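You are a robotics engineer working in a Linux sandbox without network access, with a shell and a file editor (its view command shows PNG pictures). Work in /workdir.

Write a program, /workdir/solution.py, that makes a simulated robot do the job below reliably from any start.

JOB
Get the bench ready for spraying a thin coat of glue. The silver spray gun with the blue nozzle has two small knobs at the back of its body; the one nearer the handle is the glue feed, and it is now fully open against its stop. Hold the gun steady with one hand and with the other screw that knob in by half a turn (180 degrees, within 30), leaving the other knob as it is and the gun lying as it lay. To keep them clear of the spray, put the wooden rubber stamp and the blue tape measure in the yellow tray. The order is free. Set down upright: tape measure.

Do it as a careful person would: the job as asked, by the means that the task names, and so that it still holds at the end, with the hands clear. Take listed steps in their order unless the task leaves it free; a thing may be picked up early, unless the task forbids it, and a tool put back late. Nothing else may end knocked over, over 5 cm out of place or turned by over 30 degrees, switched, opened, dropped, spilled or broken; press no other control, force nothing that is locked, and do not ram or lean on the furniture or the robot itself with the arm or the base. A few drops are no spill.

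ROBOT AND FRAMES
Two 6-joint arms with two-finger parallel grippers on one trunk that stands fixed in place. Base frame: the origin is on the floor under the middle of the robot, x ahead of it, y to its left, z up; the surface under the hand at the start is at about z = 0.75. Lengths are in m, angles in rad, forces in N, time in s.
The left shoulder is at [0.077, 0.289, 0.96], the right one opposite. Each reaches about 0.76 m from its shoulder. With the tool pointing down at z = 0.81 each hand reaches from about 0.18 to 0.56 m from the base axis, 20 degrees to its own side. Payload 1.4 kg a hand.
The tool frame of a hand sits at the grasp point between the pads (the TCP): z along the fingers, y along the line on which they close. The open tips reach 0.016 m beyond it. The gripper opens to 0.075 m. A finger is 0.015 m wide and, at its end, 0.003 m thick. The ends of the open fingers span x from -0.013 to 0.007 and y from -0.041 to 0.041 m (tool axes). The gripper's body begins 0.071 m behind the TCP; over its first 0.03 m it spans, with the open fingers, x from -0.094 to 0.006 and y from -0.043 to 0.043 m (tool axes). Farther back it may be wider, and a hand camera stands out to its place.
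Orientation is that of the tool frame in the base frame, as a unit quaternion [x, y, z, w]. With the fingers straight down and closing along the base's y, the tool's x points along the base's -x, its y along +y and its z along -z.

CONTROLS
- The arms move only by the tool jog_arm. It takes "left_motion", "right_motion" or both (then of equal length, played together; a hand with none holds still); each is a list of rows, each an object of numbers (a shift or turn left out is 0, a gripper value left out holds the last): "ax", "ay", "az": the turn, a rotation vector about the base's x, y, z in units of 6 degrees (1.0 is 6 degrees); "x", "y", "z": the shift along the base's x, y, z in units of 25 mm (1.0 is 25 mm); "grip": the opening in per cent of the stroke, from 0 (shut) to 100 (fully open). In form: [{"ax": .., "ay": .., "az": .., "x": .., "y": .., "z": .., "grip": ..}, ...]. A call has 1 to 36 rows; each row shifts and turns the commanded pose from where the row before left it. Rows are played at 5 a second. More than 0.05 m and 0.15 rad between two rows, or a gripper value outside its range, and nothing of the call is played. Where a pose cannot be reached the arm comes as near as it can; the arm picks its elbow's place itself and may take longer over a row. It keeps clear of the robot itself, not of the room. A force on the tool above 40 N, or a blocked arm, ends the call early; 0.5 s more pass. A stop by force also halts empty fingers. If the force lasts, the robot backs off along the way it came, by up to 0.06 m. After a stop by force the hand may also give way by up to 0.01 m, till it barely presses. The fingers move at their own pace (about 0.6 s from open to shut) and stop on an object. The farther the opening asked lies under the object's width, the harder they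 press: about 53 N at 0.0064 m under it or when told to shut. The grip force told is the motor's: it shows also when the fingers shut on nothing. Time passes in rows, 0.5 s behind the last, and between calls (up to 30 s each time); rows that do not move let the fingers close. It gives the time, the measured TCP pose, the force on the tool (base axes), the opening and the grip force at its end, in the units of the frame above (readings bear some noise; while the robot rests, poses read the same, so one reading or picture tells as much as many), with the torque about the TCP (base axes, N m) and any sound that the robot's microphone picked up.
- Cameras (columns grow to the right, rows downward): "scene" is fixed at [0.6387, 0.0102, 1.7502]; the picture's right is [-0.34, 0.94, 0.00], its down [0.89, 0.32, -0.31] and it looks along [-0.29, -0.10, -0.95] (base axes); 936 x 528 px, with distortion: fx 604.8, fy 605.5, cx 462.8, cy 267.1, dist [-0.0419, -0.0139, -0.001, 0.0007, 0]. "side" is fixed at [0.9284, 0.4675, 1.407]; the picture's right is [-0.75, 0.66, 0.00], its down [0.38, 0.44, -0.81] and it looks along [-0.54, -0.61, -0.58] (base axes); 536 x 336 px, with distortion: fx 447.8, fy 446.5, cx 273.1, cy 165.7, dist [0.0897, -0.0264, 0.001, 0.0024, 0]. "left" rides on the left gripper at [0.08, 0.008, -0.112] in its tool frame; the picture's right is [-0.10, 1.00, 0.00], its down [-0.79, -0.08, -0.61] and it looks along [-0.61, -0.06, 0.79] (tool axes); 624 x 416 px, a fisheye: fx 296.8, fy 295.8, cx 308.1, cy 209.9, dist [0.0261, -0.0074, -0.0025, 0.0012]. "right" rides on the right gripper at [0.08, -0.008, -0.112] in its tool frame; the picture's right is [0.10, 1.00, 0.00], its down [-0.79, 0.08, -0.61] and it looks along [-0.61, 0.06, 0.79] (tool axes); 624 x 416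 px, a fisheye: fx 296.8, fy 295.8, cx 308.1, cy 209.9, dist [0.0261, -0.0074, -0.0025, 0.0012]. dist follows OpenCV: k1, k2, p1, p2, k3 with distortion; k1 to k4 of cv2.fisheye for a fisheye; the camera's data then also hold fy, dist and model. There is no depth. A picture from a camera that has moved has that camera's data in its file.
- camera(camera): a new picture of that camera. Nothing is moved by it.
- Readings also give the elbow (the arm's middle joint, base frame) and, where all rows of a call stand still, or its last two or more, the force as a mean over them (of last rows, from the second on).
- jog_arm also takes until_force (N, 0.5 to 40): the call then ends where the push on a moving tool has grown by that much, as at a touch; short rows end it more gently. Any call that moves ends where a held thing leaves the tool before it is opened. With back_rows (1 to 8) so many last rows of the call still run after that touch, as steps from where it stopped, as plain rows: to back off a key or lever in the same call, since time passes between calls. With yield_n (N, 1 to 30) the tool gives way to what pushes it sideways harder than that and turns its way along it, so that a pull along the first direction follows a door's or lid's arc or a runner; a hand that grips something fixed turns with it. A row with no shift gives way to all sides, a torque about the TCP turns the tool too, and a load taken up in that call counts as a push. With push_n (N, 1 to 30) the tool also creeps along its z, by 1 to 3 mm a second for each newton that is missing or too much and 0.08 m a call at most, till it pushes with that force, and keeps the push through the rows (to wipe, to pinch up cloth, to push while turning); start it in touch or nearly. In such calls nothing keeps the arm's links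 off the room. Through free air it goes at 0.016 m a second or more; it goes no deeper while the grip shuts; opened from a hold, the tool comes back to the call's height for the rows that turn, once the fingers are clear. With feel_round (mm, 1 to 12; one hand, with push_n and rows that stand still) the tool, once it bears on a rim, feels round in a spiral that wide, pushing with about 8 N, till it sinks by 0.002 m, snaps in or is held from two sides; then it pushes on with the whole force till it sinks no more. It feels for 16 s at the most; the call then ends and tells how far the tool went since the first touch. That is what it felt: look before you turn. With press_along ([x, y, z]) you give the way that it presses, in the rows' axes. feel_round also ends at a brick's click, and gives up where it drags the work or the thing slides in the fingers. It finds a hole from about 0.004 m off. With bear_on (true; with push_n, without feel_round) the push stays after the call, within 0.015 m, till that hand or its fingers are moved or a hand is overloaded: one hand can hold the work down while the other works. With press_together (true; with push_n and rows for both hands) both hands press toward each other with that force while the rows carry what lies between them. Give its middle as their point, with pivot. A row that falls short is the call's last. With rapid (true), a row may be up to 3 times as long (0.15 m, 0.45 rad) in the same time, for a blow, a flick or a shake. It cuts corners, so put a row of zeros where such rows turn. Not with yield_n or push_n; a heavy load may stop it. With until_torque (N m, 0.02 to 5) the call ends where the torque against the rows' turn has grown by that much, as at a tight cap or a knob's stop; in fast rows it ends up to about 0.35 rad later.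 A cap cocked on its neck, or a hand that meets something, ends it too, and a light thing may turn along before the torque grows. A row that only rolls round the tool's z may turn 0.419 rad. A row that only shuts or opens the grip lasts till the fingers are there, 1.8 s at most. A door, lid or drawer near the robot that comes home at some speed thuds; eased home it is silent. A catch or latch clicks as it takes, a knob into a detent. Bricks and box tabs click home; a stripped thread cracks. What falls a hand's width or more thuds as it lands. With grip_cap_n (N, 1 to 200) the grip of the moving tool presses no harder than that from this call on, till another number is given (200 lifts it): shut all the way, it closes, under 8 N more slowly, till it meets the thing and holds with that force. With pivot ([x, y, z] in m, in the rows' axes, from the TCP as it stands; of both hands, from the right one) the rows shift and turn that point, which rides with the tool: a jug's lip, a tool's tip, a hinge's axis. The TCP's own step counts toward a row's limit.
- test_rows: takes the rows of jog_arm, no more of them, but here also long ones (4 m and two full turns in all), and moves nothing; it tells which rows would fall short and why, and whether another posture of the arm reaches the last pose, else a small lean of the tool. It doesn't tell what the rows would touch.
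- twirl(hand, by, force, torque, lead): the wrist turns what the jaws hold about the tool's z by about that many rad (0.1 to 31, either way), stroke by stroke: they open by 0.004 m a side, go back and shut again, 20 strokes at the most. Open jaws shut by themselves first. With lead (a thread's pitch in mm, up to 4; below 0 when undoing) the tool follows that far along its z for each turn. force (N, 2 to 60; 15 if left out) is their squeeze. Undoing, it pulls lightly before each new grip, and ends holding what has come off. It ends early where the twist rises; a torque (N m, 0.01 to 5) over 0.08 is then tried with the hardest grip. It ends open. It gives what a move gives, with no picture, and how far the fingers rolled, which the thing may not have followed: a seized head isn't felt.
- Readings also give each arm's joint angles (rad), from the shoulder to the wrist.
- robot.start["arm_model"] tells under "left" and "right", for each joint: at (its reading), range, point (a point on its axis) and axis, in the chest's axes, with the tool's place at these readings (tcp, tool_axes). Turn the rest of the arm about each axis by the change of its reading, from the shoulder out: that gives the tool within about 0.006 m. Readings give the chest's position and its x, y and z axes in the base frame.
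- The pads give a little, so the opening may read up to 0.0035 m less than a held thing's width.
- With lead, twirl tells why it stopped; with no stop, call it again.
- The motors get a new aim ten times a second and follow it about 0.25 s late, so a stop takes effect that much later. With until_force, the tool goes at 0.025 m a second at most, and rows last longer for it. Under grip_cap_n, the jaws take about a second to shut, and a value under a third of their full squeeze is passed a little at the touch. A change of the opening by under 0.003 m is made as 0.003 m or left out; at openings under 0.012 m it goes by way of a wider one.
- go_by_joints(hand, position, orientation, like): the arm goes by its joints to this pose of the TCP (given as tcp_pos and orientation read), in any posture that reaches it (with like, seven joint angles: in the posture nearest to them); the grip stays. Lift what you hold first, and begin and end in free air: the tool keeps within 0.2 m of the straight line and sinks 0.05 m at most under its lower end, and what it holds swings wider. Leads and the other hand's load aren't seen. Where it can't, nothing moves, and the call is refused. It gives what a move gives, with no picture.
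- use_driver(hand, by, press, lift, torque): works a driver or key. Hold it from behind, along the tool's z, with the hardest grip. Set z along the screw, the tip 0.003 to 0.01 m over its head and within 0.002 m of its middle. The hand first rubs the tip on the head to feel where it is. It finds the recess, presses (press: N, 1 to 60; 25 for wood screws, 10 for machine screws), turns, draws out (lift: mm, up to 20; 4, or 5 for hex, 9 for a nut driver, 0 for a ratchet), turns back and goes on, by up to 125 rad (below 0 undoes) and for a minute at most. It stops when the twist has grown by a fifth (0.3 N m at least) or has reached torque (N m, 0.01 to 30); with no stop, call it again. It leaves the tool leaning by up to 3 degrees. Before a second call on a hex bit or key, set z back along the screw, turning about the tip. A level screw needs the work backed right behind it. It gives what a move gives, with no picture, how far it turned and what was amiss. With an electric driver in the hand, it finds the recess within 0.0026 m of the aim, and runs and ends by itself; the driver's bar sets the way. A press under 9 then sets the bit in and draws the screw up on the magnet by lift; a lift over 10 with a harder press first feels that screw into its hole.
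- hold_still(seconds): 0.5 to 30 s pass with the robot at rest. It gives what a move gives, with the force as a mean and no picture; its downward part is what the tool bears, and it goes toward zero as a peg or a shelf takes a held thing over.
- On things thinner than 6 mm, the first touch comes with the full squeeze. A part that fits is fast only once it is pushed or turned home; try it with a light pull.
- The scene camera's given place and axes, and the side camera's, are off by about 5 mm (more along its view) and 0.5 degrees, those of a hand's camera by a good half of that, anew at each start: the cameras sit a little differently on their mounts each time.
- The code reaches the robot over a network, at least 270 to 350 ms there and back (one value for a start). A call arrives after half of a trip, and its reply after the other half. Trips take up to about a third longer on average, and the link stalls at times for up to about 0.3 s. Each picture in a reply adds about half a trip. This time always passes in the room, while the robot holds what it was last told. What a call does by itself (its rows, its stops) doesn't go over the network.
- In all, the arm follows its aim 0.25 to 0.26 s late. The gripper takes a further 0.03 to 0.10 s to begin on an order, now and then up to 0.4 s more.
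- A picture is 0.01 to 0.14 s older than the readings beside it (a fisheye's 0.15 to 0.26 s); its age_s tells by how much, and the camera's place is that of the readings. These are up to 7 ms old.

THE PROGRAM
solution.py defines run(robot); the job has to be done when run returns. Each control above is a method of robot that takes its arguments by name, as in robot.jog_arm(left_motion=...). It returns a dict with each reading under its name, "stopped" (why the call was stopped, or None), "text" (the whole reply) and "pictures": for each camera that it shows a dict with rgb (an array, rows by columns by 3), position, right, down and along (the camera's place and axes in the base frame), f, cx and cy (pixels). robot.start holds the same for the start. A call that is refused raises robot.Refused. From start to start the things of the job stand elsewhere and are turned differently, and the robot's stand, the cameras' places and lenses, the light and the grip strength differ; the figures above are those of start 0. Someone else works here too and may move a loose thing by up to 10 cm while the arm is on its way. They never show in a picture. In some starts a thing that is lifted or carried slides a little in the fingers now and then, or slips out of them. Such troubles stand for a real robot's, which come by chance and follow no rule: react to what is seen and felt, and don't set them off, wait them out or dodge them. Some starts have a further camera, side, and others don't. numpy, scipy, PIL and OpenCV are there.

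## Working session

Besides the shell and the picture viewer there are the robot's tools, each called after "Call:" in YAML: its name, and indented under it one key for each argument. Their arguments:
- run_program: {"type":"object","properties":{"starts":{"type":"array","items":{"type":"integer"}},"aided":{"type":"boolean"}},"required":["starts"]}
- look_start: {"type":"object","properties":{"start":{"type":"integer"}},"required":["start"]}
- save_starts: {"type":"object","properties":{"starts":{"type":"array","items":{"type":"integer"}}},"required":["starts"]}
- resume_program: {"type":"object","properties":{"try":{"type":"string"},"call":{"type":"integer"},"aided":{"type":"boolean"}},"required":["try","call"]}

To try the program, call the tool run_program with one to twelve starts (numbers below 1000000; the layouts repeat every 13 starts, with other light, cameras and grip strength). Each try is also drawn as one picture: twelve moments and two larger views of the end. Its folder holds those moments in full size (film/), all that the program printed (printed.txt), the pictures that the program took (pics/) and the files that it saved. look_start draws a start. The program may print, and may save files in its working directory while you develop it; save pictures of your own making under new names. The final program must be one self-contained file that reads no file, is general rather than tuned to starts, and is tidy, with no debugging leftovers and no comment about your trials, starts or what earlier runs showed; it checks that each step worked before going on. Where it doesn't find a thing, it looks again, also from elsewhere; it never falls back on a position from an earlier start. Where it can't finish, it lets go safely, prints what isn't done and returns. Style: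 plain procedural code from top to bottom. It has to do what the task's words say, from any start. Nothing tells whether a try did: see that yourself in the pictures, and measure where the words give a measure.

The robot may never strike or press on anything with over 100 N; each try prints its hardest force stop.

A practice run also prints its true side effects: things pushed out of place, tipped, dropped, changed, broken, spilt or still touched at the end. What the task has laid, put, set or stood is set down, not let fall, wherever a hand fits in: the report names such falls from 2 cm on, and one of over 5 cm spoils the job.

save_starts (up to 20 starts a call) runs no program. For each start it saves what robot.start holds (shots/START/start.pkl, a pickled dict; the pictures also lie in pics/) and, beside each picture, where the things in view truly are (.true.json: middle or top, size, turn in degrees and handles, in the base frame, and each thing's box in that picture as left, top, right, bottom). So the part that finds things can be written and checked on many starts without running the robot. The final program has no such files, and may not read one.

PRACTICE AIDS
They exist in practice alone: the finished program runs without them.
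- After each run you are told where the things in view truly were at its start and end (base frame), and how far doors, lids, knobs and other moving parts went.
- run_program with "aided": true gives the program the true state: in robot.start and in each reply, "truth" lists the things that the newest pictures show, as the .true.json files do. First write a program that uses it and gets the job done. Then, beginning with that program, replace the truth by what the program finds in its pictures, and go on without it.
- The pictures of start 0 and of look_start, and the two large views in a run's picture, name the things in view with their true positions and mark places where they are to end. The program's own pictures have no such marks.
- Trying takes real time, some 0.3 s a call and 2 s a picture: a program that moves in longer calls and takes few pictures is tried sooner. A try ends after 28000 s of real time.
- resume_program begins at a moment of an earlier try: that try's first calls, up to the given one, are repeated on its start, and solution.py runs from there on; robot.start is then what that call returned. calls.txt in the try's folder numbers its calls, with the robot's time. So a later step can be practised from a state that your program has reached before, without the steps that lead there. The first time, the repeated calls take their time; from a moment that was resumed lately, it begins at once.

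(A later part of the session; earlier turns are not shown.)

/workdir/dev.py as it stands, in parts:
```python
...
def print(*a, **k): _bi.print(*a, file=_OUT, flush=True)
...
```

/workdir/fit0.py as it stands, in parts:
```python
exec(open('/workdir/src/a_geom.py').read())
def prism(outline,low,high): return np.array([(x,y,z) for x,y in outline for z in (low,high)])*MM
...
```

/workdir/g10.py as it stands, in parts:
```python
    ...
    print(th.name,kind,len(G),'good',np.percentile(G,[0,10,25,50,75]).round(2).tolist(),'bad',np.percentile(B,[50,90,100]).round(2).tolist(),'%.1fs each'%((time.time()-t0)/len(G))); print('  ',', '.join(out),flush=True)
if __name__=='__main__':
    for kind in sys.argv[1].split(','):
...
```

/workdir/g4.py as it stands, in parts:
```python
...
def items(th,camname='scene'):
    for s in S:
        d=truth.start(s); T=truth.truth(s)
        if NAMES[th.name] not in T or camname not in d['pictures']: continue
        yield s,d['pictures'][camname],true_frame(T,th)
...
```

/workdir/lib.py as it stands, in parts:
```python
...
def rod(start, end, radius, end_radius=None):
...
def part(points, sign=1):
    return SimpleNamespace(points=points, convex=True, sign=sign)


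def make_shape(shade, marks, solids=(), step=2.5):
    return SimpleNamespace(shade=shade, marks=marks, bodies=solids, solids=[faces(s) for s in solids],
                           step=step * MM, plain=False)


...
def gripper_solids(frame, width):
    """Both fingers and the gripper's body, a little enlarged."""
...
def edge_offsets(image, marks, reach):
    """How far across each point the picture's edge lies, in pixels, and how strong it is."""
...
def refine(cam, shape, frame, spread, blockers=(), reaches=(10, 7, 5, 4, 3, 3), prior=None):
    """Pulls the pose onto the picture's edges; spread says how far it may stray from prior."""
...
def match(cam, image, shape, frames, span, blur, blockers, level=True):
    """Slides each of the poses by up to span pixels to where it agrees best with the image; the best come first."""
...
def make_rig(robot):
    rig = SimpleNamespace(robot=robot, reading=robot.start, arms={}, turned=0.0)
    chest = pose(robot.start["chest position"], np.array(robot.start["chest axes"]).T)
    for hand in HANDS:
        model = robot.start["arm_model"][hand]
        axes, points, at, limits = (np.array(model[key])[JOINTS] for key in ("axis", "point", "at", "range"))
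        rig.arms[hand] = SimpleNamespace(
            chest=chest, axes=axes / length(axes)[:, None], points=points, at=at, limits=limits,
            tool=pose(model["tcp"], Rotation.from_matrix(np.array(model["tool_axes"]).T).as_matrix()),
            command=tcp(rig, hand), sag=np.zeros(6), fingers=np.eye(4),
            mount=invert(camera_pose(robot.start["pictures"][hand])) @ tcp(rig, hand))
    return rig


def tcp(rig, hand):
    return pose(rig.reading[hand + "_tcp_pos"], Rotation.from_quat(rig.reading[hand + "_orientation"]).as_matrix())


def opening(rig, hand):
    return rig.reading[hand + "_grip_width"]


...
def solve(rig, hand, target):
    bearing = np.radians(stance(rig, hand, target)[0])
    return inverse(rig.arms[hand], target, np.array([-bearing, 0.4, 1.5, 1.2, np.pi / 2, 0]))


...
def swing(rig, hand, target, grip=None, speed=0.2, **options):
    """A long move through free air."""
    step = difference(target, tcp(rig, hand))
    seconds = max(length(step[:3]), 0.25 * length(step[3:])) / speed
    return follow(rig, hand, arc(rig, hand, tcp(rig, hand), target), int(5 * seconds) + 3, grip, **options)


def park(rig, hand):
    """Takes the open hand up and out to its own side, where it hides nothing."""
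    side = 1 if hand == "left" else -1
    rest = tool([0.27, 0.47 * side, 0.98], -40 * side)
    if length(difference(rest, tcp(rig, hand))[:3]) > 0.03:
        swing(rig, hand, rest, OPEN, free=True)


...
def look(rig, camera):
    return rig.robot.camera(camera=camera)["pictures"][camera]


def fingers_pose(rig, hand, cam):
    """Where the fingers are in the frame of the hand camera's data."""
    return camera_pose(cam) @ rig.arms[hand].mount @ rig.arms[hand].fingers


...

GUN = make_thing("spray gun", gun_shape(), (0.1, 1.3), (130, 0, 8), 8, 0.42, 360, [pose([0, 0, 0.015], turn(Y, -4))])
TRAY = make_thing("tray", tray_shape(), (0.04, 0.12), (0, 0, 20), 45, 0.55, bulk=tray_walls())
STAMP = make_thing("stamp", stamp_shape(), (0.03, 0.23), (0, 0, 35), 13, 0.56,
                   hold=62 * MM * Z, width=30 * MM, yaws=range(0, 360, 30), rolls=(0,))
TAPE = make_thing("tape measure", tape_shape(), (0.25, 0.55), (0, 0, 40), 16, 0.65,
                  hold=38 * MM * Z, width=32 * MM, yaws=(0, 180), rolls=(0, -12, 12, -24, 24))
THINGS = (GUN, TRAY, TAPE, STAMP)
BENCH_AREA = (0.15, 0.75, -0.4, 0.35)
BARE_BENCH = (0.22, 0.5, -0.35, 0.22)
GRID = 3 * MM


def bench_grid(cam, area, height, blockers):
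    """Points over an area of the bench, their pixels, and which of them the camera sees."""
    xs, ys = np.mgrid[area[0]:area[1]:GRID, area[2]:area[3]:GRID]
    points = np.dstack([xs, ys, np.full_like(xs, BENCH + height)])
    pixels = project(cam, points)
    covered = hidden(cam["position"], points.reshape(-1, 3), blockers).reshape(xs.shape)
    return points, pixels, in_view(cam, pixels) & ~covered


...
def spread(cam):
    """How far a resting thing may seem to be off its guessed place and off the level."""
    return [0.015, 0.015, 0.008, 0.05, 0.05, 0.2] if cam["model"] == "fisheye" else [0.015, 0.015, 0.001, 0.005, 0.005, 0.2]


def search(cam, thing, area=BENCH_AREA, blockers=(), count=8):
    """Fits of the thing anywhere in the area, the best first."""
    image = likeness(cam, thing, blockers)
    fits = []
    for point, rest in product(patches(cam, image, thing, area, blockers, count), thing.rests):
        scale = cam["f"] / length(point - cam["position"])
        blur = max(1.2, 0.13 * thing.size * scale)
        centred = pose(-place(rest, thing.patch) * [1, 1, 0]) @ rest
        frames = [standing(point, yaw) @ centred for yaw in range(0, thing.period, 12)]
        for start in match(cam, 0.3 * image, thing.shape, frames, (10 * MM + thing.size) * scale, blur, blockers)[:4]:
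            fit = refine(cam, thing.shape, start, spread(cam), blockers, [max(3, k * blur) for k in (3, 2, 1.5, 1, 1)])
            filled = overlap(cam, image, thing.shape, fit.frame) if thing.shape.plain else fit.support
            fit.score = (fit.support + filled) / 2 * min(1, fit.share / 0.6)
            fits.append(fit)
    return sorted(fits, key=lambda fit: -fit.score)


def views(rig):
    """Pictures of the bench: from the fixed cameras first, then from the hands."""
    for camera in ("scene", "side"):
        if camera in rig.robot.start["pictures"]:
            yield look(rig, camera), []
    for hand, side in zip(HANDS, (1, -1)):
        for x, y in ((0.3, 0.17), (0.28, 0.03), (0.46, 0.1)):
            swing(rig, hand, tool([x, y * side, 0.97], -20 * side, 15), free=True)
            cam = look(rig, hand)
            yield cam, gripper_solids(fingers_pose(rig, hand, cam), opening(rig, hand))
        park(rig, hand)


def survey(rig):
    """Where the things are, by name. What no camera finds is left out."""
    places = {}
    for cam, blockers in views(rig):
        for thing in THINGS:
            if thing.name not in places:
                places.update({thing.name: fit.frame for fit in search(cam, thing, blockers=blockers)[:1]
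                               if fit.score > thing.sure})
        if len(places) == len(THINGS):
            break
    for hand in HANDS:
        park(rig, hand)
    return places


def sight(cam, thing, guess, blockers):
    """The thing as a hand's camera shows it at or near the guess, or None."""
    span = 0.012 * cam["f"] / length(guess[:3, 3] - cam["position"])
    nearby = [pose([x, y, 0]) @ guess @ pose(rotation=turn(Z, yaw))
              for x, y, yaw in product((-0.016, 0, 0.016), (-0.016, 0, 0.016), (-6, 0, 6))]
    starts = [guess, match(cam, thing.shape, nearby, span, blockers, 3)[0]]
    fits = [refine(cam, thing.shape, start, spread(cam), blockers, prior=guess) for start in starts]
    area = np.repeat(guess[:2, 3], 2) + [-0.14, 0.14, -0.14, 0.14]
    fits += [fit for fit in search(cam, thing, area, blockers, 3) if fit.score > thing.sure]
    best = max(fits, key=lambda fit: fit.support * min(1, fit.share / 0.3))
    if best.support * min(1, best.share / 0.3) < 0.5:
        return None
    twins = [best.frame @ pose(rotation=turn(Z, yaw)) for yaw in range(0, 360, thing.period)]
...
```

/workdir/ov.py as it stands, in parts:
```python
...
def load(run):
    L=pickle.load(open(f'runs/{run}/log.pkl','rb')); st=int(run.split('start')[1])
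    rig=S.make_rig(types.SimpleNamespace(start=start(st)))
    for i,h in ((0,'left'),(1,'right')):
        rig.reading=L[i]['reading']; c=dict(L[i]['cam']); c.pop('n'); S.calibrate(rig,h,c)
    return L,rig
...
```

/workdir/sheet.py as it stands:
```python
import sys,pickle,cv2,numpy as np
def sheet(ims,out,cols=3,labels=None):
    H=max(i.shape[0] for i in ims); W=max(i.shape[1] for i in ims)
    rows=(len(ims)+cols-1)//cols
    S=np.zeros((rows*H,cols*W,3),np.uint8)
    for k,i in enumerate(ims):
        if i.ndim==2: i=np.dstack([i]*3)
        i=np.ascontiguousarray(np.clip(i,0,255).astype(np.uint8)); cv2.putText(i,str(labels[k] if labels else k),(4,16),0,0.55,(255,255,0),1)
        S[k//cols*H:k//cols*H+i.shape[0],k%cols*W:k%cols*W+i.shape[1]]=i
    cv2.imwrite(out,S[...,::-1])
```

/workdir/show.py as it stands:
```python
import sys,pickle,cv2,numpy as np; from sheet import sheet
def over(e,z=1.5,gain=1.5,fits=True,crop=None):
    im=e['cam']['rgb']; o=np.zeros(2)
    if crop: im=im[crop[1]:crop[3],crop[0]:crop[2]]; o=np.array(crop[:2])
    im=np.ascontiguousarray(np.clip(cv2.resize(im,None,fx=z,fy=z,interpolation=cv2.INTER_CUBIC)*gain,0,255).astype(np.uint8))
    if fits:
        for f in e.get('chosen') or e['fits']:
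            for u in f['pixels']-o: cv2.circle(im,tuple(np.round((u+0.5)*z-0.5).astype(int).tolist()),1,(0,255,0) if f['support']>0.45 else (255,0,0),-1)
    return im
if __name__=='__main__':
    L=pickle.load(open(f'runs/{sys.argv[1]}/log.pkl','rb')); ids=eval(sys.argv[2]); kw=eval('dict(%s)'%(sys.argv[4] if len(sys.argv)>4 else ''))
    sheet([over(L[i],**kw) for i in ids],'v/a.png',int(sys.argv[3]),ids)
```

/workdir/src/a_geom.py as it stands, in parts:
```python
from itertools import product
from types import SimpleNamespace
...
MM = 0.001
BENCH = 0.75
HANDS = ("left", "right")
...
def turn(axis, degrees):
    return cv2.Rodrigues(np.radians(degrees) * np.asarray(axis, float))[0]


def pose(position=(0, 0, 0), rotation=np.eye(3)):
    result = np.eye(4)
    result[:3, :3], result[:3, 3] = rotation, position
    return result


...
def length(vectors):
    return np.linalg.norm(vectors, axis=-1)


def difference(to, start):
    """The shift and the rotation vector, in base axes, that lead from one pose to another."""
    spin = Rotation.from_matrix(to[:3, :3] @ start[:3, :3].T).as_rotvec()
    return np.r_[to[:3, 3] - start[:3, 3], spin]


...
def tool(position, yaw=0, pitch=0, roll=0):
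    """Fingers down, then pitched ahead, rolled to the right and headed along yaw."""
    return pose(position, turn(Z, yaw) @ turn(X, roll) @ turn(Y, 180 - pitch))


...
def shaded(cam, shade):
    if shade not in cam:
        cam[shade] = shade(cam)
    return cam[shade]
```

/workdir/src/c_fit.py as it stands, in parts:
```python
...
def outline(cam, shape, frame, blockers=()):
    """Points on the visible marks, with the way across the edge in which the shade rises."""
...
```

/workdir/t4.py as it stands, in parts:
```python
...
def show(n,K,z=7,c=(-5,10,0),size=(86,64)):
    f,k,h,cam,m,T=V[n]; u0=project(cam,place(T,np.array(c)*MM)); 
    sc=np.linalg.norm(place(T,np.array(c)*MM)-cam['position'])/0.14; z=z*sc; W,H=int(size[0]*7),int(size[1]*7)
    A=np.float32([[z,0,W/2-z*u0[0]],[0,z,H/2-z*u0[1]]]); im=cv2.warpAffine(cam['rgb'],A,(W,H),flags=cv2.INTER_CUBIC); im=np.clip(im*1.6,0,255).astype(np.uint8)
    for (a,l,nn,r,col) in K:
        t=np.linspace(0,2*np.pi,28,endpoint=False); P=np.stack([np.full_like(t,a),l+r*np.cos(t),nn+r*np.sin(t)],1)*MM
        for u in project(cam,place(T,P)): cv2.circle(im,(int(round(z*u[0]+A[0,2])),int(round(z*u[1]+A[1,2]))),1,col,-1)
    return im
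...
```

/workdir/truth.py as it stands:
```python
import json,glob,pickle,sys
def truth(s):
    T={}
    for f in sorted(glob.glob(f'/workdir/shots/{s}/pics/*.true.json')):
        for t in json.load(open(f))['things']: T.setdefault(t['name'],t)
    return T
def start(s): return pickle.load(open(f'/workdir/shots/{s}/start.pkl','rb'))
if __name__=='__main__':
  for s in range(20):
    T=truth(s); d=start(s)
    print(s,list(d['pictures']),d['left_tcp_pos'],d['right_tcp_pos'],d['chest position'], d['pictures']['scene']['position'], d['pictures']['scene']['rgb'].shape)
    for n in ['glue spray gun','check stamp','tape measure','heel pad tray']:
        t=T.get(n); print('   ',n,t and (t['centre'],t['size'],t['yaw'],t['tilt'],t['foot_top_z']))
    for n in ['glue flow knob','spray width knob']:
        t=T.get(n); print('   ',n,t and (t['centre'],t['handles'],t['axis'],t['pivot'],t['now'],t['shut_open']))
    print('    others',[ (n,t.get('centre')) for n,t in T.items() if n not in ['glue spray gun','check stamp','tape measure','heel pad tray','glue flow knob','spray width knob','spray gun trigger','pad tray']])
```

View /workdir/v/a.png

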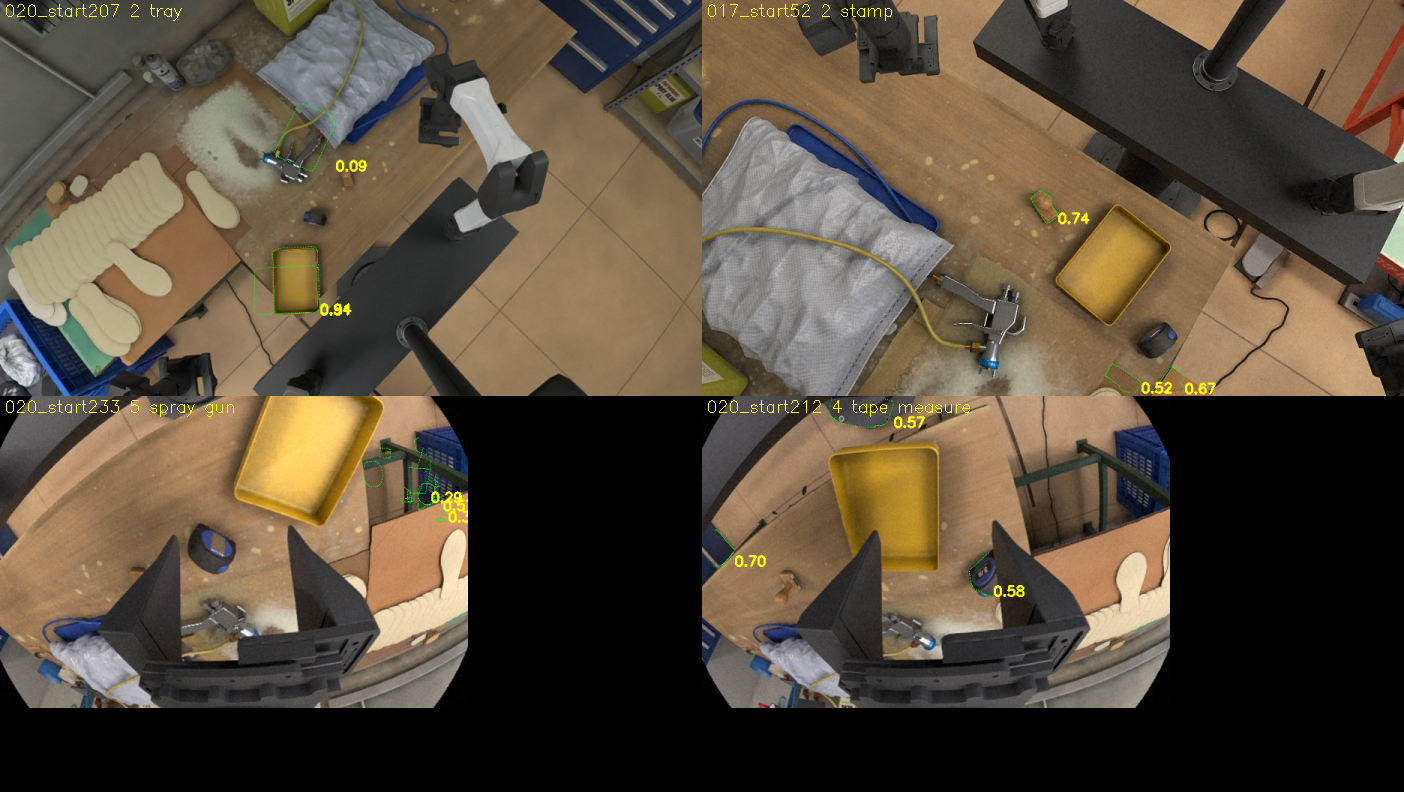

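```bash
cd /workdir && python3 - <<'E'
s=open('src/e_find.py').read()
a=s.index('def views(')
s=s[:a]+'''def views(rig):
    """Pictures of the bench, each with the area to search and what blocks it: the fixed cameras', then the hands'."""
    for camera in ("scene", "side"):
        if camera in rig.robot.start["pictures"]:
            yield look(rig, camera), BENCH_AREA, []
    for hand, side in zip(HANDS, (1, -1)):
        for x, y, pitch in LOOKOUTS:
            swing(rig, hand, tool([x, y * side, BENCH + 0.18], -15 * side, pitch), free=True)
            cam = look(rig, hand)
            area = np.clip(around(tcp(rig, hand), 0.2), *np.repeat(np.reshape(BENCH_AREA, (2, 2)), 2, 0).T)
            yield cam, area, gripper_solids(fingers_pose(rig, hand, cam), opening(rig, hand))
        park(rig, hand)


def survey(rig):
    """Where the things are, by name. It looks until it is sure of each; what no camera finds is left out."""
    places, scores = {}, {thing.name: 0.8 * thing.sure for thing in THINGS}
    for cam, area, blockers in views(rig):
        for thing in [thing for thing in THINGS if scores[thing.name] < thing.sure]:
            for fit in search(cam, thing, area, blockers):
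                misses = sum(length(fit.frame[:2, 3] - spot) < 0.03 for spot in rig.missed[thing.name])
                if fit.score - 0.12 * misses > scores[thing.name]:
                    places[thing.name], scores[thing.name] = fit.frame, fit.score - 0.12 * misses
        if all(scores[thing.name] >= thing.sure for thing in THINGS):
            break
    for hand in HANDS:
        park(rig, hand)
    return places


def sight(cam, thing, guess, blockers):
    """The thing as a hand's camera shows it at or near the guess, or None."""
    def merit(fit):
        return fit.support * min(1, fit.share / 0.3) - length(difference(fit.frame, guess)[:2])

    span = 0.016 * cam["f"] / length(guess[:3, 3] - cam["position"])
    offsets = np.linspace(-0.048, 0.048, 5)
    nearby = [pose([x, y, 0]) @ guess @ pose(rotation=turn(Z, yaw)) for x, y, yaw in product(offsets, offsets, (-7, 0, 7))]
    starts = [guess] + match(cam, shaded(cam, thing.shape.shade), thing.shape, nearby, span, 3, blockers)[:4]
    fits = [refine(cam, thing.shape, start, spread(cam), blockers) for start in starts]
    if max(map(merit, fits)) < 0.7:
        fits += [fit for fit in search(cam, thing, around(guess, 0.14), blockers, 3) if fit.score > thing.sure]
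    best = max(fits, key=merit)
    twins = [best.frame @ pose(rotation=turn(Z, yaw)) for yaw in range(0, 360, thing.period)]
    return min(twins, key=lambda frame: length(difference(frame, guess)[3:])) if merit(best) > 0.47 else None
'''
s=s.replace('''def bench_grid(''','''def around(frame, reach):
    return np.repeat(frame[:2, 3], 2) + [-reach, reach, -reach, reach]


def bench_grid(''')
s=s.replace('GRID = 3 * MM\n','GRID = 3 * MM\nLOOKOUTS = ((0.28, 0.2, 0), (0.3, 0.04, 0), (0.42, 0.14, 5), (0.56, 0.14, 25))  # x, y to the hand\'s side, pitch\n')
s=s.replace('min(1, fit.share / 0.6)','min(1, fit.share / 0.8)')
s=s.replace('8, 0.42, 360','8, 0.5, 360').replace('45, 0.55, bulk','45, 0.7, bulk').replace('13, 0.56,','13, 0.68,').replace('16, 0.65,','16, 0.72,')
open('src/e_find.py','w').write(s)
s=open('src/d_motion.py').read()
s=s.replace('arms={}, turned=0.0)','arms={}, turned=0.0, missed=defaultdict(list))')
open('src/d_motion.py','w').write(s)
s=open('src/a_geom.py').read()
s=s.replace('from itertools','from collections import defaultdict\nfrom itertools')
open('src/a_geom.py','w').write(s)
E
cat src/[a-z]_*.py > lib.py; cat > g12.py <<'E'
from g10 import *
np.set_printoptions(precision=1,suppress=True,linewidth=200)
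import re
rig=make_rig(SimpleNamespace(start=truth.start(0)))
print([solve(rig,h,tool([x,y*sd,BENCH+.18],-15*sd,p)) is not None for h,sd in zip(HANDS,(1,-1)) for x,y,p in LOOKOUTS])
n=0;t0=time.time()
for d in sorted(glob.glob(sys.argv[1])):
    L=pickle.load(open(d+'/log.pkl','rb'))
    for line in open(d+'/out.txt'):
        m=re.match(r'  pic (\d+) (tape measure|stamp|tray) (.*)',line)
        if not m: continue
        e=L[int(m[1])]; th={t.name:t for t in THINGS}[m[2]]
        if 'blockers' not in e['fits'][0]: continue
        g=e['fits'][0]['start']; bl=e['fits'][0]['blockers']; old=e['chosen'][0] if e.get('chosen') else None
        f=sight(e['cam'],th,g,bl); n+=1
        if f is None or old is None or length(f[:3,3]-old['frame'][:3,3])>0.003:
            print(d[5:],m[1],m[2],m[3][:60],'-> ',None if f is None else (difference(f,g)[:3]*1000,np.degrees(difference(f,g)[3:]),'%.2f'%refine(e['cam'],th.shape,f,spread(e['cam']),bl,(3,)).support))
print(n,(time.time()-t0)/n)
E
export OMP_NUM_THREADS=1 OPENBLAS_NUM_THREADS=1; python3 g12.py 'runs/017*' > v/1.txt & python3 g12.py 'runs/016*' > v/2.txt; wait; cat v/1.txt v/2.txt
```

```text
[True, True, True, True, True, True, True, True]
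017_start50 11 stamp sup 0.76 sh 0.93 off [  2.0   3.6   6.3] [ -5.2   1.2   0.3] ->  (array([ 1.3,  1.1, -1.9]), array([-0.7,  1.5, -1.3]), '0.70')
017_start51 7 tray sup 0.66 sh 0.62 off [-37.5 119.0   2.4] [  0.3  -6.1  89.8] ->  (array([-28. ,  66.9,   4.5]), array([ 5. , -2.2,  0.2]), '0.61')
017_start51 13 tray sup 0.69 sh 0.61 off [-36.0 117.6   2.9] [  6.3   1.7 -89.7] ->  (array([-29.5,  70. ,   2.6]), array([ 4.8, -2.4, -0. ]), '0.62')
017_start51 16 tape measure sup 0.79 sh 1.00 off [ -3.6  27.4   1.3] [  6.8  -1.0  -1.3] ->  (array([-3.5, 27.5, -1.8]), array([ 3.2,  1.4, -1.6]), '0.78')
017_start51 24 tray sup 0.62 sh 0.62 off [-38.2 120.7   1.5] [ -0.6  -6.3  89.7] ->  (array([-24.9,  64. ,   5.3]), array([ 5.6, -1.3,  0.6]), '0.58')
017_start51 30 tray sup 0.65 sh 0.62 off [-37.2 118.7   2.2] [  6.5   1.7 -89.9] ->  (array([-27.7,  66.5,   4.4]), array([ 5.1, -2. ,  0.2]), '0.60')
017_start51 36 tray sup 0.57 sh 0.62 off [-37.4 123.1   0.7] [ -1.3  -9.5  84.8] ->  (array([-28.2,  66. ,   3. ]), array([ 4.9, -2.4,  0.2]), '0.60')
017_start52 11 stamp LOST 0.48 ->  None
017_start52 12 stamp LOST 0.51 ->  None
78 0.2625011389072125
[True, True, True, True, True, True, True, True]
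016_start41 7 tray sup 0.98 sh 0.43 off [  2.3   1.0   0.5] [  0.1   0.0   0.1] ->  (array([ 3.7, -2.4,  0.4]), array([0.1, 0. , 0.1]), '1.00')
016_start42 14 stamp sup 0.66 sh 1.00 off [  1.1   1.6   1.8] [ -3.2   1.2  -1.8] ->  (array([ 1.2,  1.1, -3.8]), array([0.4, 3. , 0.6]), '0.67')
016_start46 36 stamp sup 0.69 sh 0.94 off [ -3.1  -7.5   4.7] [ -1.5  -3.7  -0.8] ->  (array([-1. , -5. ,  4.2]), array([ 0.8, -5.1,  0.1]), '0.71')
016_start47 6 tray sup 0.86 sh 0.75 off [  7.9  -2.0   0.9] [ -1.3  -0.1   1.6] ->  (array([12.1, -3.2, -1.6]), array([-3.1, -0.7,  1.5]), '0.88')
105 0.21334017117818196
```

```bash
cd /workdir && grep -n -B3 -A6 LOST runs/017_start52/out.txt | cut -c1-150; cat > g13.py <<'E'
from g10 import *
import show,cv2
from sheet import sheet
np.set_printoptions(precision=1,suppress=True,linewidth=200)
ims=[]
for r,i,th in eval(sys.argv[1]):
    e=pickle.load(open(f'runs/{r}/log.pkl','rb'))[i]; g=e['fits'][0]['start']; bl=e['fits'][0]['blockers']; cam=e['cam']
    f=sight(cam,th,g,bl); f=g if f is None else f
    for k in range(3):
        r=refine(cam,th.shape,f,spread(cam),bl); f=r.frame; print(i,'%.2f'%r.support,difference(f,g)[:3]*1000,np.degrees(difference(f,g)[3:]))
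    m=outline(cam,th.shape,f,bl)
    ims.append(show.over(dict(cam=cam,fits=[dict(pixels=m.pixels,support=1)]),z=1,gain=1.3))
    sh=shaded(cam,th.shape.shade); ims.append(np.clip(128+250*(sh-np.median(sh[100:250,200:400])),0,255))
sheet(ims,'v/a.png',2)
E
python3 g13.py "[('017_start51',7,TRAY),('017_start52',11,STAMP)]"
```

```text
15-  weak search 10 spray gun ['0.43', '0.23', '0.23']
16-SURVEY t66 pics 11 {'tray': '365 43 174', 'tape ': '369 48 116', 'stamp': '503 257 -5', 'spray': '536 -125 20'}
17-PLAN t66 stamp left lean 0 spot [ 50.0  12.0] -60
18:  pic 11 stamp LOST 0.48
19:  pic 12 stamp LOST 0.51
20-Looking again: the left hand's camera does not see the stamp.
21-  weak search 13 spray gun ['0.19', '0.19', '0.15']
22-  weak search 13 tray ['0.61', '0.58', '0.07']
23-  weak search 14 spray gun ['0.43', '0.23', '0.22']
24-SURVEY t86 pics 15 {'tray': '387 39 174', 'tape ': '369 48 115', 'stamp': '345 -134 73', 'spray': '536 -125 20'}
25-PLAN t86 stamp right lean 24 spot [ 60.0  24.0] -60
7 0.55 [-25.2  62.6   6.9] [ 6.1 -2.5 -1.2]
7 0.59 [-20.1  55.4  10.3] [ 6.8 -1.4 -0.8]
7 0.47 [-15.7  50.3  15.1] [ 7.4 -2.6 -2.7]
11 0.44 [ 4.1 -7.5 -0.1] [ 0.2  0.2 -0.7]
11 0.44 [ 4.1 -7.7  0.5] [ 0.3  0.4 -0.6]
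11 0.44 [ 4.1 -7.8  1.1] [ 0.5  0.5 -0.6]
```

View /workdir/v/a.png

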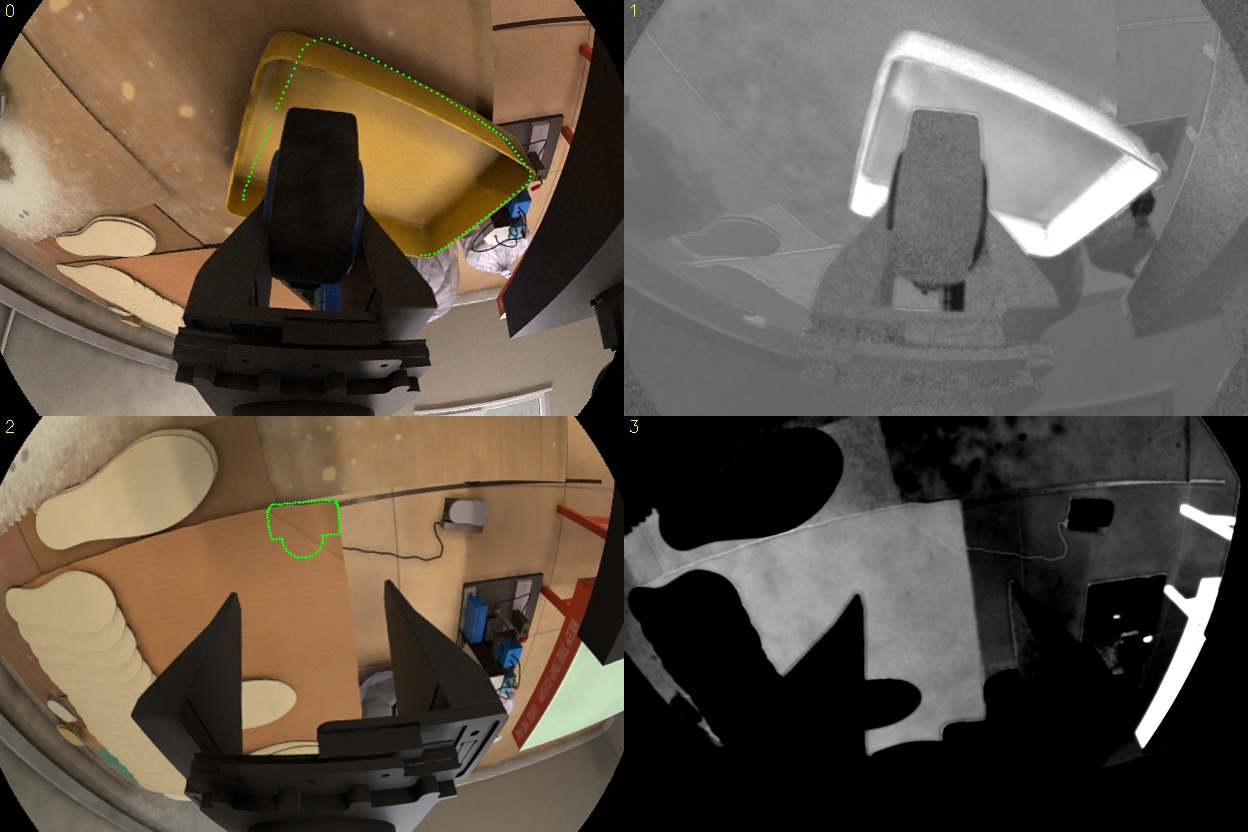

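```bash
cd /workdir && python3 - <<'E'
s=open('src/e_find.py').read()
a=s.index('def sight(')
s=s[:a]+'''def sight(cam, thing, guess, blockers):
    """The thing as a hand's camera shows it at or near the guess, or None."""
    def merit(fit):
        return fit.support * min(1, fit.share / 0.3) - length(difference(fit.frame, guess)[:2])

    scale = cam["f"] / length(guess[:3, 3] - cam["position"])
    offsets = np.linspace(-0.048, 0.048, 5)
    nearby = [pose([x, y, 0]) @ guess @ pose(rotation=turn(Z, yaw)) for x, y, yaw in product(offsets, offsets, (-7, 0, 7))]
    starts = [guess] + match(cam, shaded(cam, thing.shape.shade), thing.shape, nearby, 0.016 * scale, 3, blockers)[:4]
    reaches = np.geomspace(np.clip(thing.size * scale / 2, 10, 40), 3, 8)
    fits = [refine(cam, thing.shape, start, spread(cam), blockers, reaches) for start in starts]
    if max(map(merit, fits)) < 0.7:
        fits += [fit for fit in search(cam, thing, around(guess, 0.14), blockers, 3) if fit.score > thing.sure]
    best = max(fits, key=merit)
    twins = [best.frame @ pose(rotation=turn(Z, yaw)) for yaw in range(0, 360, thing.period)]
    return min(twins, key=lambda frame: length(difference(frame, guess)[3:])) if merit(best) > 0.55 else None
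'''
open('src/e_find.py','w').write(s)
E
cat src/[a-z]_*.py > lib.py; cat > g14.py <<'E'
from g10 import *
for d in sorted(glob.glob(sys.argv[1])):
    L=pickle.load(open(d+'/log.pkl','rb')); ks=[k for k,e in enumerate(L) if e['name']=='scene']
    for k in sorted({ks[1 % len(ks)],ks[-1]}):
        out=''
        for th in THINGS:
            F=search(L[k]['cam'],th); o=[f for f in F if length(f.frame[:3,3]-F[0].frame[:3,3])>0.06]
            out+=' | %s %.2f/%.2f %4.0f %4.0f'%(th.name[:2],F[0].score,o[0].score if o else 0,*(F[0].frame[:2,3]*1000))
        print(d[5:],'%2d'%k,out)
E
export OMP_NUM_THREADS=1 OPENBLAS_NUM_THREADS=1; (python3 g12.py 'runs/017*'; python3 g12.py 'runs/016*') > v/1.txt & python3 g14.py 'runs/01[67]*' > v/2.txt; wait; cat v/1.txt v/2.txt
```

```text
[True, True, True, True, True, True, True, True]
017_start46 16 tray sup 0.97 sh 0.59 off [-18.9  30.7   3.7] [  3.1  -2.5  -3.5] ->  (array([-23. ,  29.3,   2. ]), array([ 4.2, -1.8, -3.4]), '0.97')
017_start46 17 tray sup 0.96 sh 0.55 off [ -3.5  -5.2   1.1] [  2.1   0.2  -0.3] ->  (array([-6.5, -7.7,  2.2]), array([-0.6, -1. , -0.4]), '0.90')
017_start50 11 stamp sup 0.76 sh 0.93 off [  2.0   3.6   6.3] [ -5.2   1.2   0.3] ->  (array([ 1.3,  1.1, -1.9]), array([-0.7,  1.5, -1.3]), '0.70')
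017_start51 7 tray sup 0.66 sh 0.62 off [-37.5 119.0   2.4] [  0.3  -6.1  89.8] ->  (array([-6.9, 36.9, 20.8]), array([6.9, 1. , 1.3]), '0.71')
017_start51 13 tray sup 0.69 sh 0.61 off [-36.0 117.6   2.9] [  6.3   1.7 -89.7] ->  (array([-8.3, 35.3, 19.9]), array([6.7, 1.5, 2. ]), '0.68')
017_start51 16 tape measure sup 0.79 sh 1.00 off [ -3.6  27.4   1.3] [  6.8  -1.0  -1.3] ->  (array([-3.5, 27.5, -1.8]), array([ 3.2,  1.4, -1.6]), '0.78')
017_start51 24 tray sup 0.62 sh 0.62 off [-38.2 120.7   1.5] [ -0.6  -6.3  89.7] ->  (array([-6.3, 36.7, 20.1]), array([7.6, 1.4, 0.8]), '0.73')
017_start51 30 tray sup 0.65 sh 0.62 off [-37.2 118.7   2.2] [  6.5   1.7 -89.9] ->  (array([-6.5, 36.7, 19.6]), array([7.7, 1.6, 0.8]), '0.71')
017_start51 36 tray sup 0.57 sh 0.62 off [-37.4 123.1   0.7] [ -1.3  -9.5  84.8] ->  (array([-6.7, 35.6, 19.8]), array([6.8, 0.8, 1.4]), '0.73')
017_start52 4 tape measure sup 0.93 sh 1.00 off [  6.7  -7.3  -4.1] [ -1.2  -2.3  -0.9] ->  (array([ 7.3, -5.4, -7.1]), array([2.5, 0.4, 0.6]), '0.92')
017_start52 11 stamp LOST 0.48 ->  None
017_start52 12 stamp LOST 0.51 ->  None
017_start56 7 tray sup 0.98 sh 0.48 off [ -4.0  -0.5   0.9] [ -0.3   0.4  -0.0] ->  (array([-7.3,  0.4,  1.5]), array([ 1.1, -0.2, -0.1]), '0.98')
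78 0.261526196430891
[True, True, True, True, True, True, True, True]
016_start41 7 tray sup 0.98 sh 0.43 off [  2.3   1.0   0.5] [  0.1   0.0   0.1] ->  (array([ 3.4, -2.7,  1.2]), array([1.2, 0.6, 0.7]), '0.85')
016_start42 14 stamp sup 0.66 sh 1.00 off [  1.1   1.6   1.8] [ -3.2   1.2  -1.8] ->  (array([ 1.1,  1.5, -2.5]), array([-0.2,  2.6,  0.5]), '0.71')
016_start43 12 tray sup 0.97 sh 0.47 off [ 15.8  -3.9  17.7] [  2.7   0.7  -1.2] ->  (array([14.3, -0.5, 12.8]), array([ 1.9,  2.5, -0.6]), '0.94')
016_start46 36 stamp sup 0.69 sh 0.94 off [ -3.1  -7.5   4.7] [ -1.5  -3.7  -0.8] ->  (array([-0.9, -5. ,  4. ]), array([ 0.9, -5. ,  0.1]), '0.72')
016_start47 6 tray sup 0.86 sh 0.75 off [  7.9  -2.0   0.9] [ -1.3  -0.1   1.6] ->  (array([12.1, -3.2, -1.6]), array([-3.1, -0.6,  1.5]), '0.88')
016_start47 7 tray sup 0.80 sh 0.71 off [  0.0   0.2  -0.1] [ -0.0  -0.4   0.1] ->  (array([  4.7, -12.2,  -4.2]), array([ 0.3, -1.4,  0.2]), '0.85')
105 0.21139158748445055
016_start40  8  | sp 0.61/0.30  540 -105 | tr 0.83/0.11  331  -44 | ta 0.85/0.53  337   -6 | st 0.89/0.43  304 -245
016_start40 14  | sp 0.65/0.30  540 -105 | tr 0.83/0.10  331  -44 | ta 0.86/0.53  337   -6 | st 0.92/0.48  323  -89
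016_start41  8  | sp 0.74/0.26  552 -102 | tr 0.87/0.10  299   62 | ta 0.82/0.53  317   25 | st 0.90/0.39  401 -104
016_start41 14  | sp 0.74/0.31  552 -102 | tr 0.93/0.10  299   62 | ta 0.83/0.54  317   25 | st 0.78/0.39  258  102
016_start42  6  | sp 0.73/0.30  546  -99 | tr 0.96/0.10  322  148 | ta 0.89/0.52  458   98 | st 0.93/0.40  278  -95
016_start42 18  | sp 0.73/0.32  546  -99 | tr 0.93/0.10  322  148 | ta 0.86/0.52  319  184 | st 0.85/0.38  314  101
016_start43  8  | sp 0.64/0.35  577  -56 | tr 0.85/0.14  332  106 | ta 0.76/0.48  361   89 | st 0.67/0.41  377 -215
016_start43 14  | sp 0.57/0.33  577  -57 | tr 0.86/0.14  332  106 | ta 0.76/0.48  361   89 | st 0.80/0.42  275  113
016_start44  8  | sp 0.70/0.30  548  -51 | tr 0.84/0.09  277   53 | ta 0.81/0.57  276  101 | st 0.90/0.39  405  -77
016_start44 14  | sp 0.70/0.26  548  -52 | tr 0.83/0.10  277   53 | ta 0.82/0.56  276  100 | st 0.83/0.43  272   14
016_start46  8  | sp 0.67/0.25  555 -107 | tr 0.92/0.11  328  -56 | ta 0.93/0.59  293  -77 | st 0.89/0.52  322 -233
016_start46 38  | sp 0.65/0.29  555 -107 | tr 0.93/0.11  327  -56 | ta 0.92/0.55  293  -77 | st 0.85/0.47  317 -228
016_start47  8  | sp 0.71/0.34  531 -108 | tr 0.85/0.11  289  -12 | ta 0.83/0.57  289   41 | st 0.70/0.47  300 -197
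016_start47 14  | sp 0.71/0.33  531 -108 | tr 0.86/0.11  289  -12 | ta 0.84/0.56  289   41 | st 0.87/0.41  294  -53
016_start49  6  | sp 0.55/0.27  536 -105 | tr 0.86/0.13  340  144 | ta 0.86/0.55  442  -20 | st 0.93/0.56  440 -125
016_start49 18  | sp 0.57/0.28  535 -107 | tr 0.84/0.13  341  144 | ta 0.74/0.54  330  108 | st 0.89/0.54  348  199
017_start46  6  | sp 0.67/0.29  555 -107 | tr 0.95/0.11  327  -56 | ta 0.95/0.56  467  122 | st 0.86/0.51  322 -232
017_start46 50  | sp 0.69/0.30  553 -110 | tr 0.92/0.11  328  -56 | ta 0.93/0.53  293  -81 | st 0.92/0.50  337  -43
017_start50  8  | sp 0.57/0.29  550  -97 | tr 0.89/0.12  306  158 | ta 0.88/0.59  308  203 | st 0.71/0.43  276    7
017_start50 54  | sp 0.56/0.31  552 -103 | tr 0.89/0.11  306  158 | ta 0.87/0.62  307  203 | st 0.72/0.44  295  123
017_start51  8  | sp 0.69/0.22  539 -106 | tr 0.80/0.14  301  154 | ta 0.81/0.47  394  -27 | st 0.60/0.29  424 -200
017_start51 37  | sp 0.71/0.22  539 -105 | tr 0.80/0.14  301  154 | ta 0.89/0.46  369  -38 | st 0.60/0.28  424 -201
017_start52  9  | sp 0.65/0.28  538  -98 | tr 0.96/0.11  371   41 | ta 0.83/0.58  369   48 | st 0.67/0.54  346 -134
017_start52 44  | sp 0.63/0.27  539 -100 | tr 0.95/0.12  371   41 | ta 0.84/0.57  369   48 | st 0.82/0.56  304   22
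017_start56  8  | sp 0.64/0.25  598  -63 | tr 0.96/0.11  347   92 | ta 0.81/0.55  388   81 | st 0.88/0.50  396 -226
017_start56 34  | sp 0.65/0.28  600  -65 | tr 0.96/0.11  347   92 | ta 0.83/0.54  388   81 | st 0.88/0.50  301  121
017_start57  8  | sp 0.64/0.28  544  -57 | tr 0.98/0.09  272   45 | ta 0.88/0.52  274   90 | st 0.55/0.43  403  -86
017_start57 38  | sp 0.66/0.26  543  -61 | tr 0.98/0.09  272   45 | ta 0.89/0.52  274   90 | st 0.73/0.44  265    2
```

```bash
cd /workdir && cat > h1.py <<'E'
import pickle,glob,re,sys,numpy as np
from lib import *
np.set_printoptions(precision=1,suppress=True,linewidth=200)
def load(hand,pat='runs/017_*'):
    D=[]
    for d in sorted(glob.glob(pat)):
        L=pickle.load(open(d+'/log.pkl','rb'))
        for line in open(d+'/out.txt'):
            m=re.match(r'  pic (\d+) ([lr]) sup',line)
            if m and m[2]==hand:
                e=L[int(m[1])]; f=max(e['fits'],key=lambda f:f['support'])
                if d.endswith('017_start50') and int(m[1]) in (16,17,18,19,20,21,26,27,28): continue
                D.append(SimpleNamespace(name=d[5:]+':'+m[1],cam=e['cam'],frame=f['frame'],bl=f['blockers'],support=f['support'],w=e['reading']['left_grip_width']))
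    return D
def stats(D,mark,solids=None,reach=4):
    sh=make_shape(bluish,[mark],GUN.shape.bodies if solids is None else solids); acc={}
    for d in D:
        m=outline(d.cam,sh,d.frame,d.bl)
        if len(m.points)<1: continue
        o,s=edge_offsets(shaded(d.cam,bluish),m,reach)
        for p,a,b in zip(m.points,o,s): acc.setdefault(tuple((p*1000/8).round().astype(int)*8),[]).append((a,b))
    return acc
if __name__=='__main__':
    D=load(sys.argv[1]); print(len(D))
    marks=GUN.shape.marks+[part(rod((-21.3, 0, 0), (-12.5, 0, 0), 9.3)), part(rod((-11.5, 20.7, 0), (-3, 20.7, 0), 9.2))]
    for k,mk in enumerate(marks):
        acc=stats(D,mk); print('mark',k)
        print('   ',' '.join('%s:%.1f±%.1f/%.2f'%(','.join(map(str,p)),np.median(np.array(v)[:,0]),np.subtract(*np.percentile(np.array(v)[:,0],[75,25]))/1.35,np.median(np.array(v)[:,1])) for p,v in acc.items() if len(v)>len(D)*0.7))
E
python3 h1.py l
```

```text
28
mark 0
    64,-16,8:2.0±4.4/0.01 56,-16,8:1.9±3.2/0.01 48,-16,8:0.8±2.5/0.01 40,-16,8:-3.3±2.9/0.04 32,-16,8:-4.0±0.4/0.02 24,-16,8:-3.7±3.0/0.01 16,-16,8:0.8±5.2/0.02 8,-16,8:0.0±0.2/0.08 8,-8,8:-0.1±0.2/0.13 8,0,8:-1.3±2.2/0.04 8,8,8:-2.2±1.9/0.02 8,16,8:-2.0±1.8/0.02 8,24,8:-1.2±2.7/0.04 8,32,8:0.5±0.9/0.19 16,32,8:-0.1±0.2/0.21 24,32,8:0.1±0.1/0.18 32,32,8:0.0±0.2/0.15 40,32,8:0.0±0.2/0.12 48,32,8:0.3±0.4/0.08 56,24,8:0.1±0.7/0.03 64,24,8:0.0±4.1/0.01
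mark 1
    40,-16,8:0.3±0.9/0.05 40,-24,8:-0.2±0.6/0.14 40,-32,8:-0.5±0.6/0.14 40,-40,8:-0.8±0.8/0.16 32,-48,8:-1.1±0.7/0.18 32,-56,8:-1.3±0.6/0.18 32,-64,8:-1.4±0.9/0.18 32,-72,8:-1.4±1.0/0.18 24,-72,8:-1.4±0.9/0.17 24,-80,8:-1.3±0.8/0.14 24,-88,8:-0.7±0.8/0.12 24,-96,8:-0.2±0.5/0.08 24,-104,8:0.0±1.1/0.06 16,-112,8:0.0±1.9/0.01 16,-120,8:0.1±2.1/0.01 16,-128,8:0.0±1.8/0.01 8,-128,8:0.0±2.3/0.01 0,-128,8:0.1±1.6/0.11 -8,-88,8:0.0±0.2/0.15 -8,-80,8:0.0±0.2/0.16 0,-80,8:-0.2±0.2/0.15 0,-72,8:-0.1±0.2/0.15 0,-64,8:-0.1±0.2/0.16 8,-56,8:-0.1±0.2/0.17 8,-48,8:-0.1±0.2/0.17 8,-40,8:-0.5±0.4/0.16 8,-32,8:-0.3±0.4/0.17 8,-24,8:-0.2±0.4/0.17 8,-16,8:-0.8±0.8/0.14 -8,-128,8:0.8±1.2/0.30 -16,-128,8:-0.9±2.8/0.11 -16,-120,8:0.4±1.1/0.08 -16,-112,8:-0.6±0.4/0.12 -8,-112,8:-0.3±0.3/0.12 -8,-104,8:-0.1±0.2/0.14 -8,-96,8:-0.0±0.2/0.14
mark 2
    128,16,-8:0.1±0.4/0.31 136,16,-8:0.5±0.5/0.57 136,16,0:0.2±0.5/0.62 136,16,8:-0.1±0.2/0.68 136,16,16:-0.3±0.2/0.79 136,8,16:-0.2±0.5/0.78 136,0,16:0.2±0.3/0.78 136,-8,16:0.4±0.2/0.69 128,-16,8:1.2±1.6/0.04 128,8,-16:-1.5±0.6/0.19 136,16,-16:-0.0±0.2/0.54 128,-8,16:-0.5±0.7/0.26 128,0,-16:-0.7±1.2/0.02 136,8,-16:-0.9±0.3/0.46
mark 3
    32,48,0:0.7±1.0/0.14 40,48,0:0.5±0.9/0.14 48,48,0:0.1±0.8/0.12 56,48,0:0.0±1.1/0.05 32,40,0:-0.3±1.2/0.13
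mark 4
    0,-144,8:2.3±1.9/0.28 -8,-152,8:-0.1±0.5/0.61 0,-152,8:1.6±1.7/0.39
mark 5
    112,-24,-8:1.2±1.1/0.03 104,-32,-8:1.9±0.3/0.28 104,-40,0:-0.3±1.3/0.24 104,-40,8:-0.2±0.3/0.39 112,-40,8:-0.0±0.2/0.48 120,-24,0:0.3±0.5/0.08 112,-32,8:-0.2±0.1/0.54 112,-24,8:-0.1±0.2/0.36
mark 6
    -16,8,-8:0.5±2.0/0.21 -16,8,0:0.9±1.7/0.11 -16,8,8:1.2±1.0/0.05 -16,0,8:-0.0±1.0/0.19 -16,-8,8:-0.3±0.8/0.16 -24,-8,8:0.9±0.9/0.17 -24,-8,0:3.6±0.4/0.17 -24,-8,-8:3.7±0.7/0.11 -24,0,-8:0.7±1.3/0.14 -24,8,-8:-0.0±0.4/0.21 -24,0,8:-0.7±0.7/0.20
mark 7
    -8,32,-8:-0.4±0.2/0.07 0,32,-8:0.8±0.8/0.15 0,32,0:0.7±1.5/0.10 0,32,8:-3.4±0.6/0.13 0,24,8:0.1±1.0/0.06 0,16,8:-0.4±1.5/0.08 -8,16,8:-1.9±2.0/0.06 -8,8,0:-1.4±3.4/0.10 -8,16,-8:0.5±2.8/0.05 -8,24,-8:-0.3±0.9/0.14 0,24,-8:0.5±0.8/0.18
```

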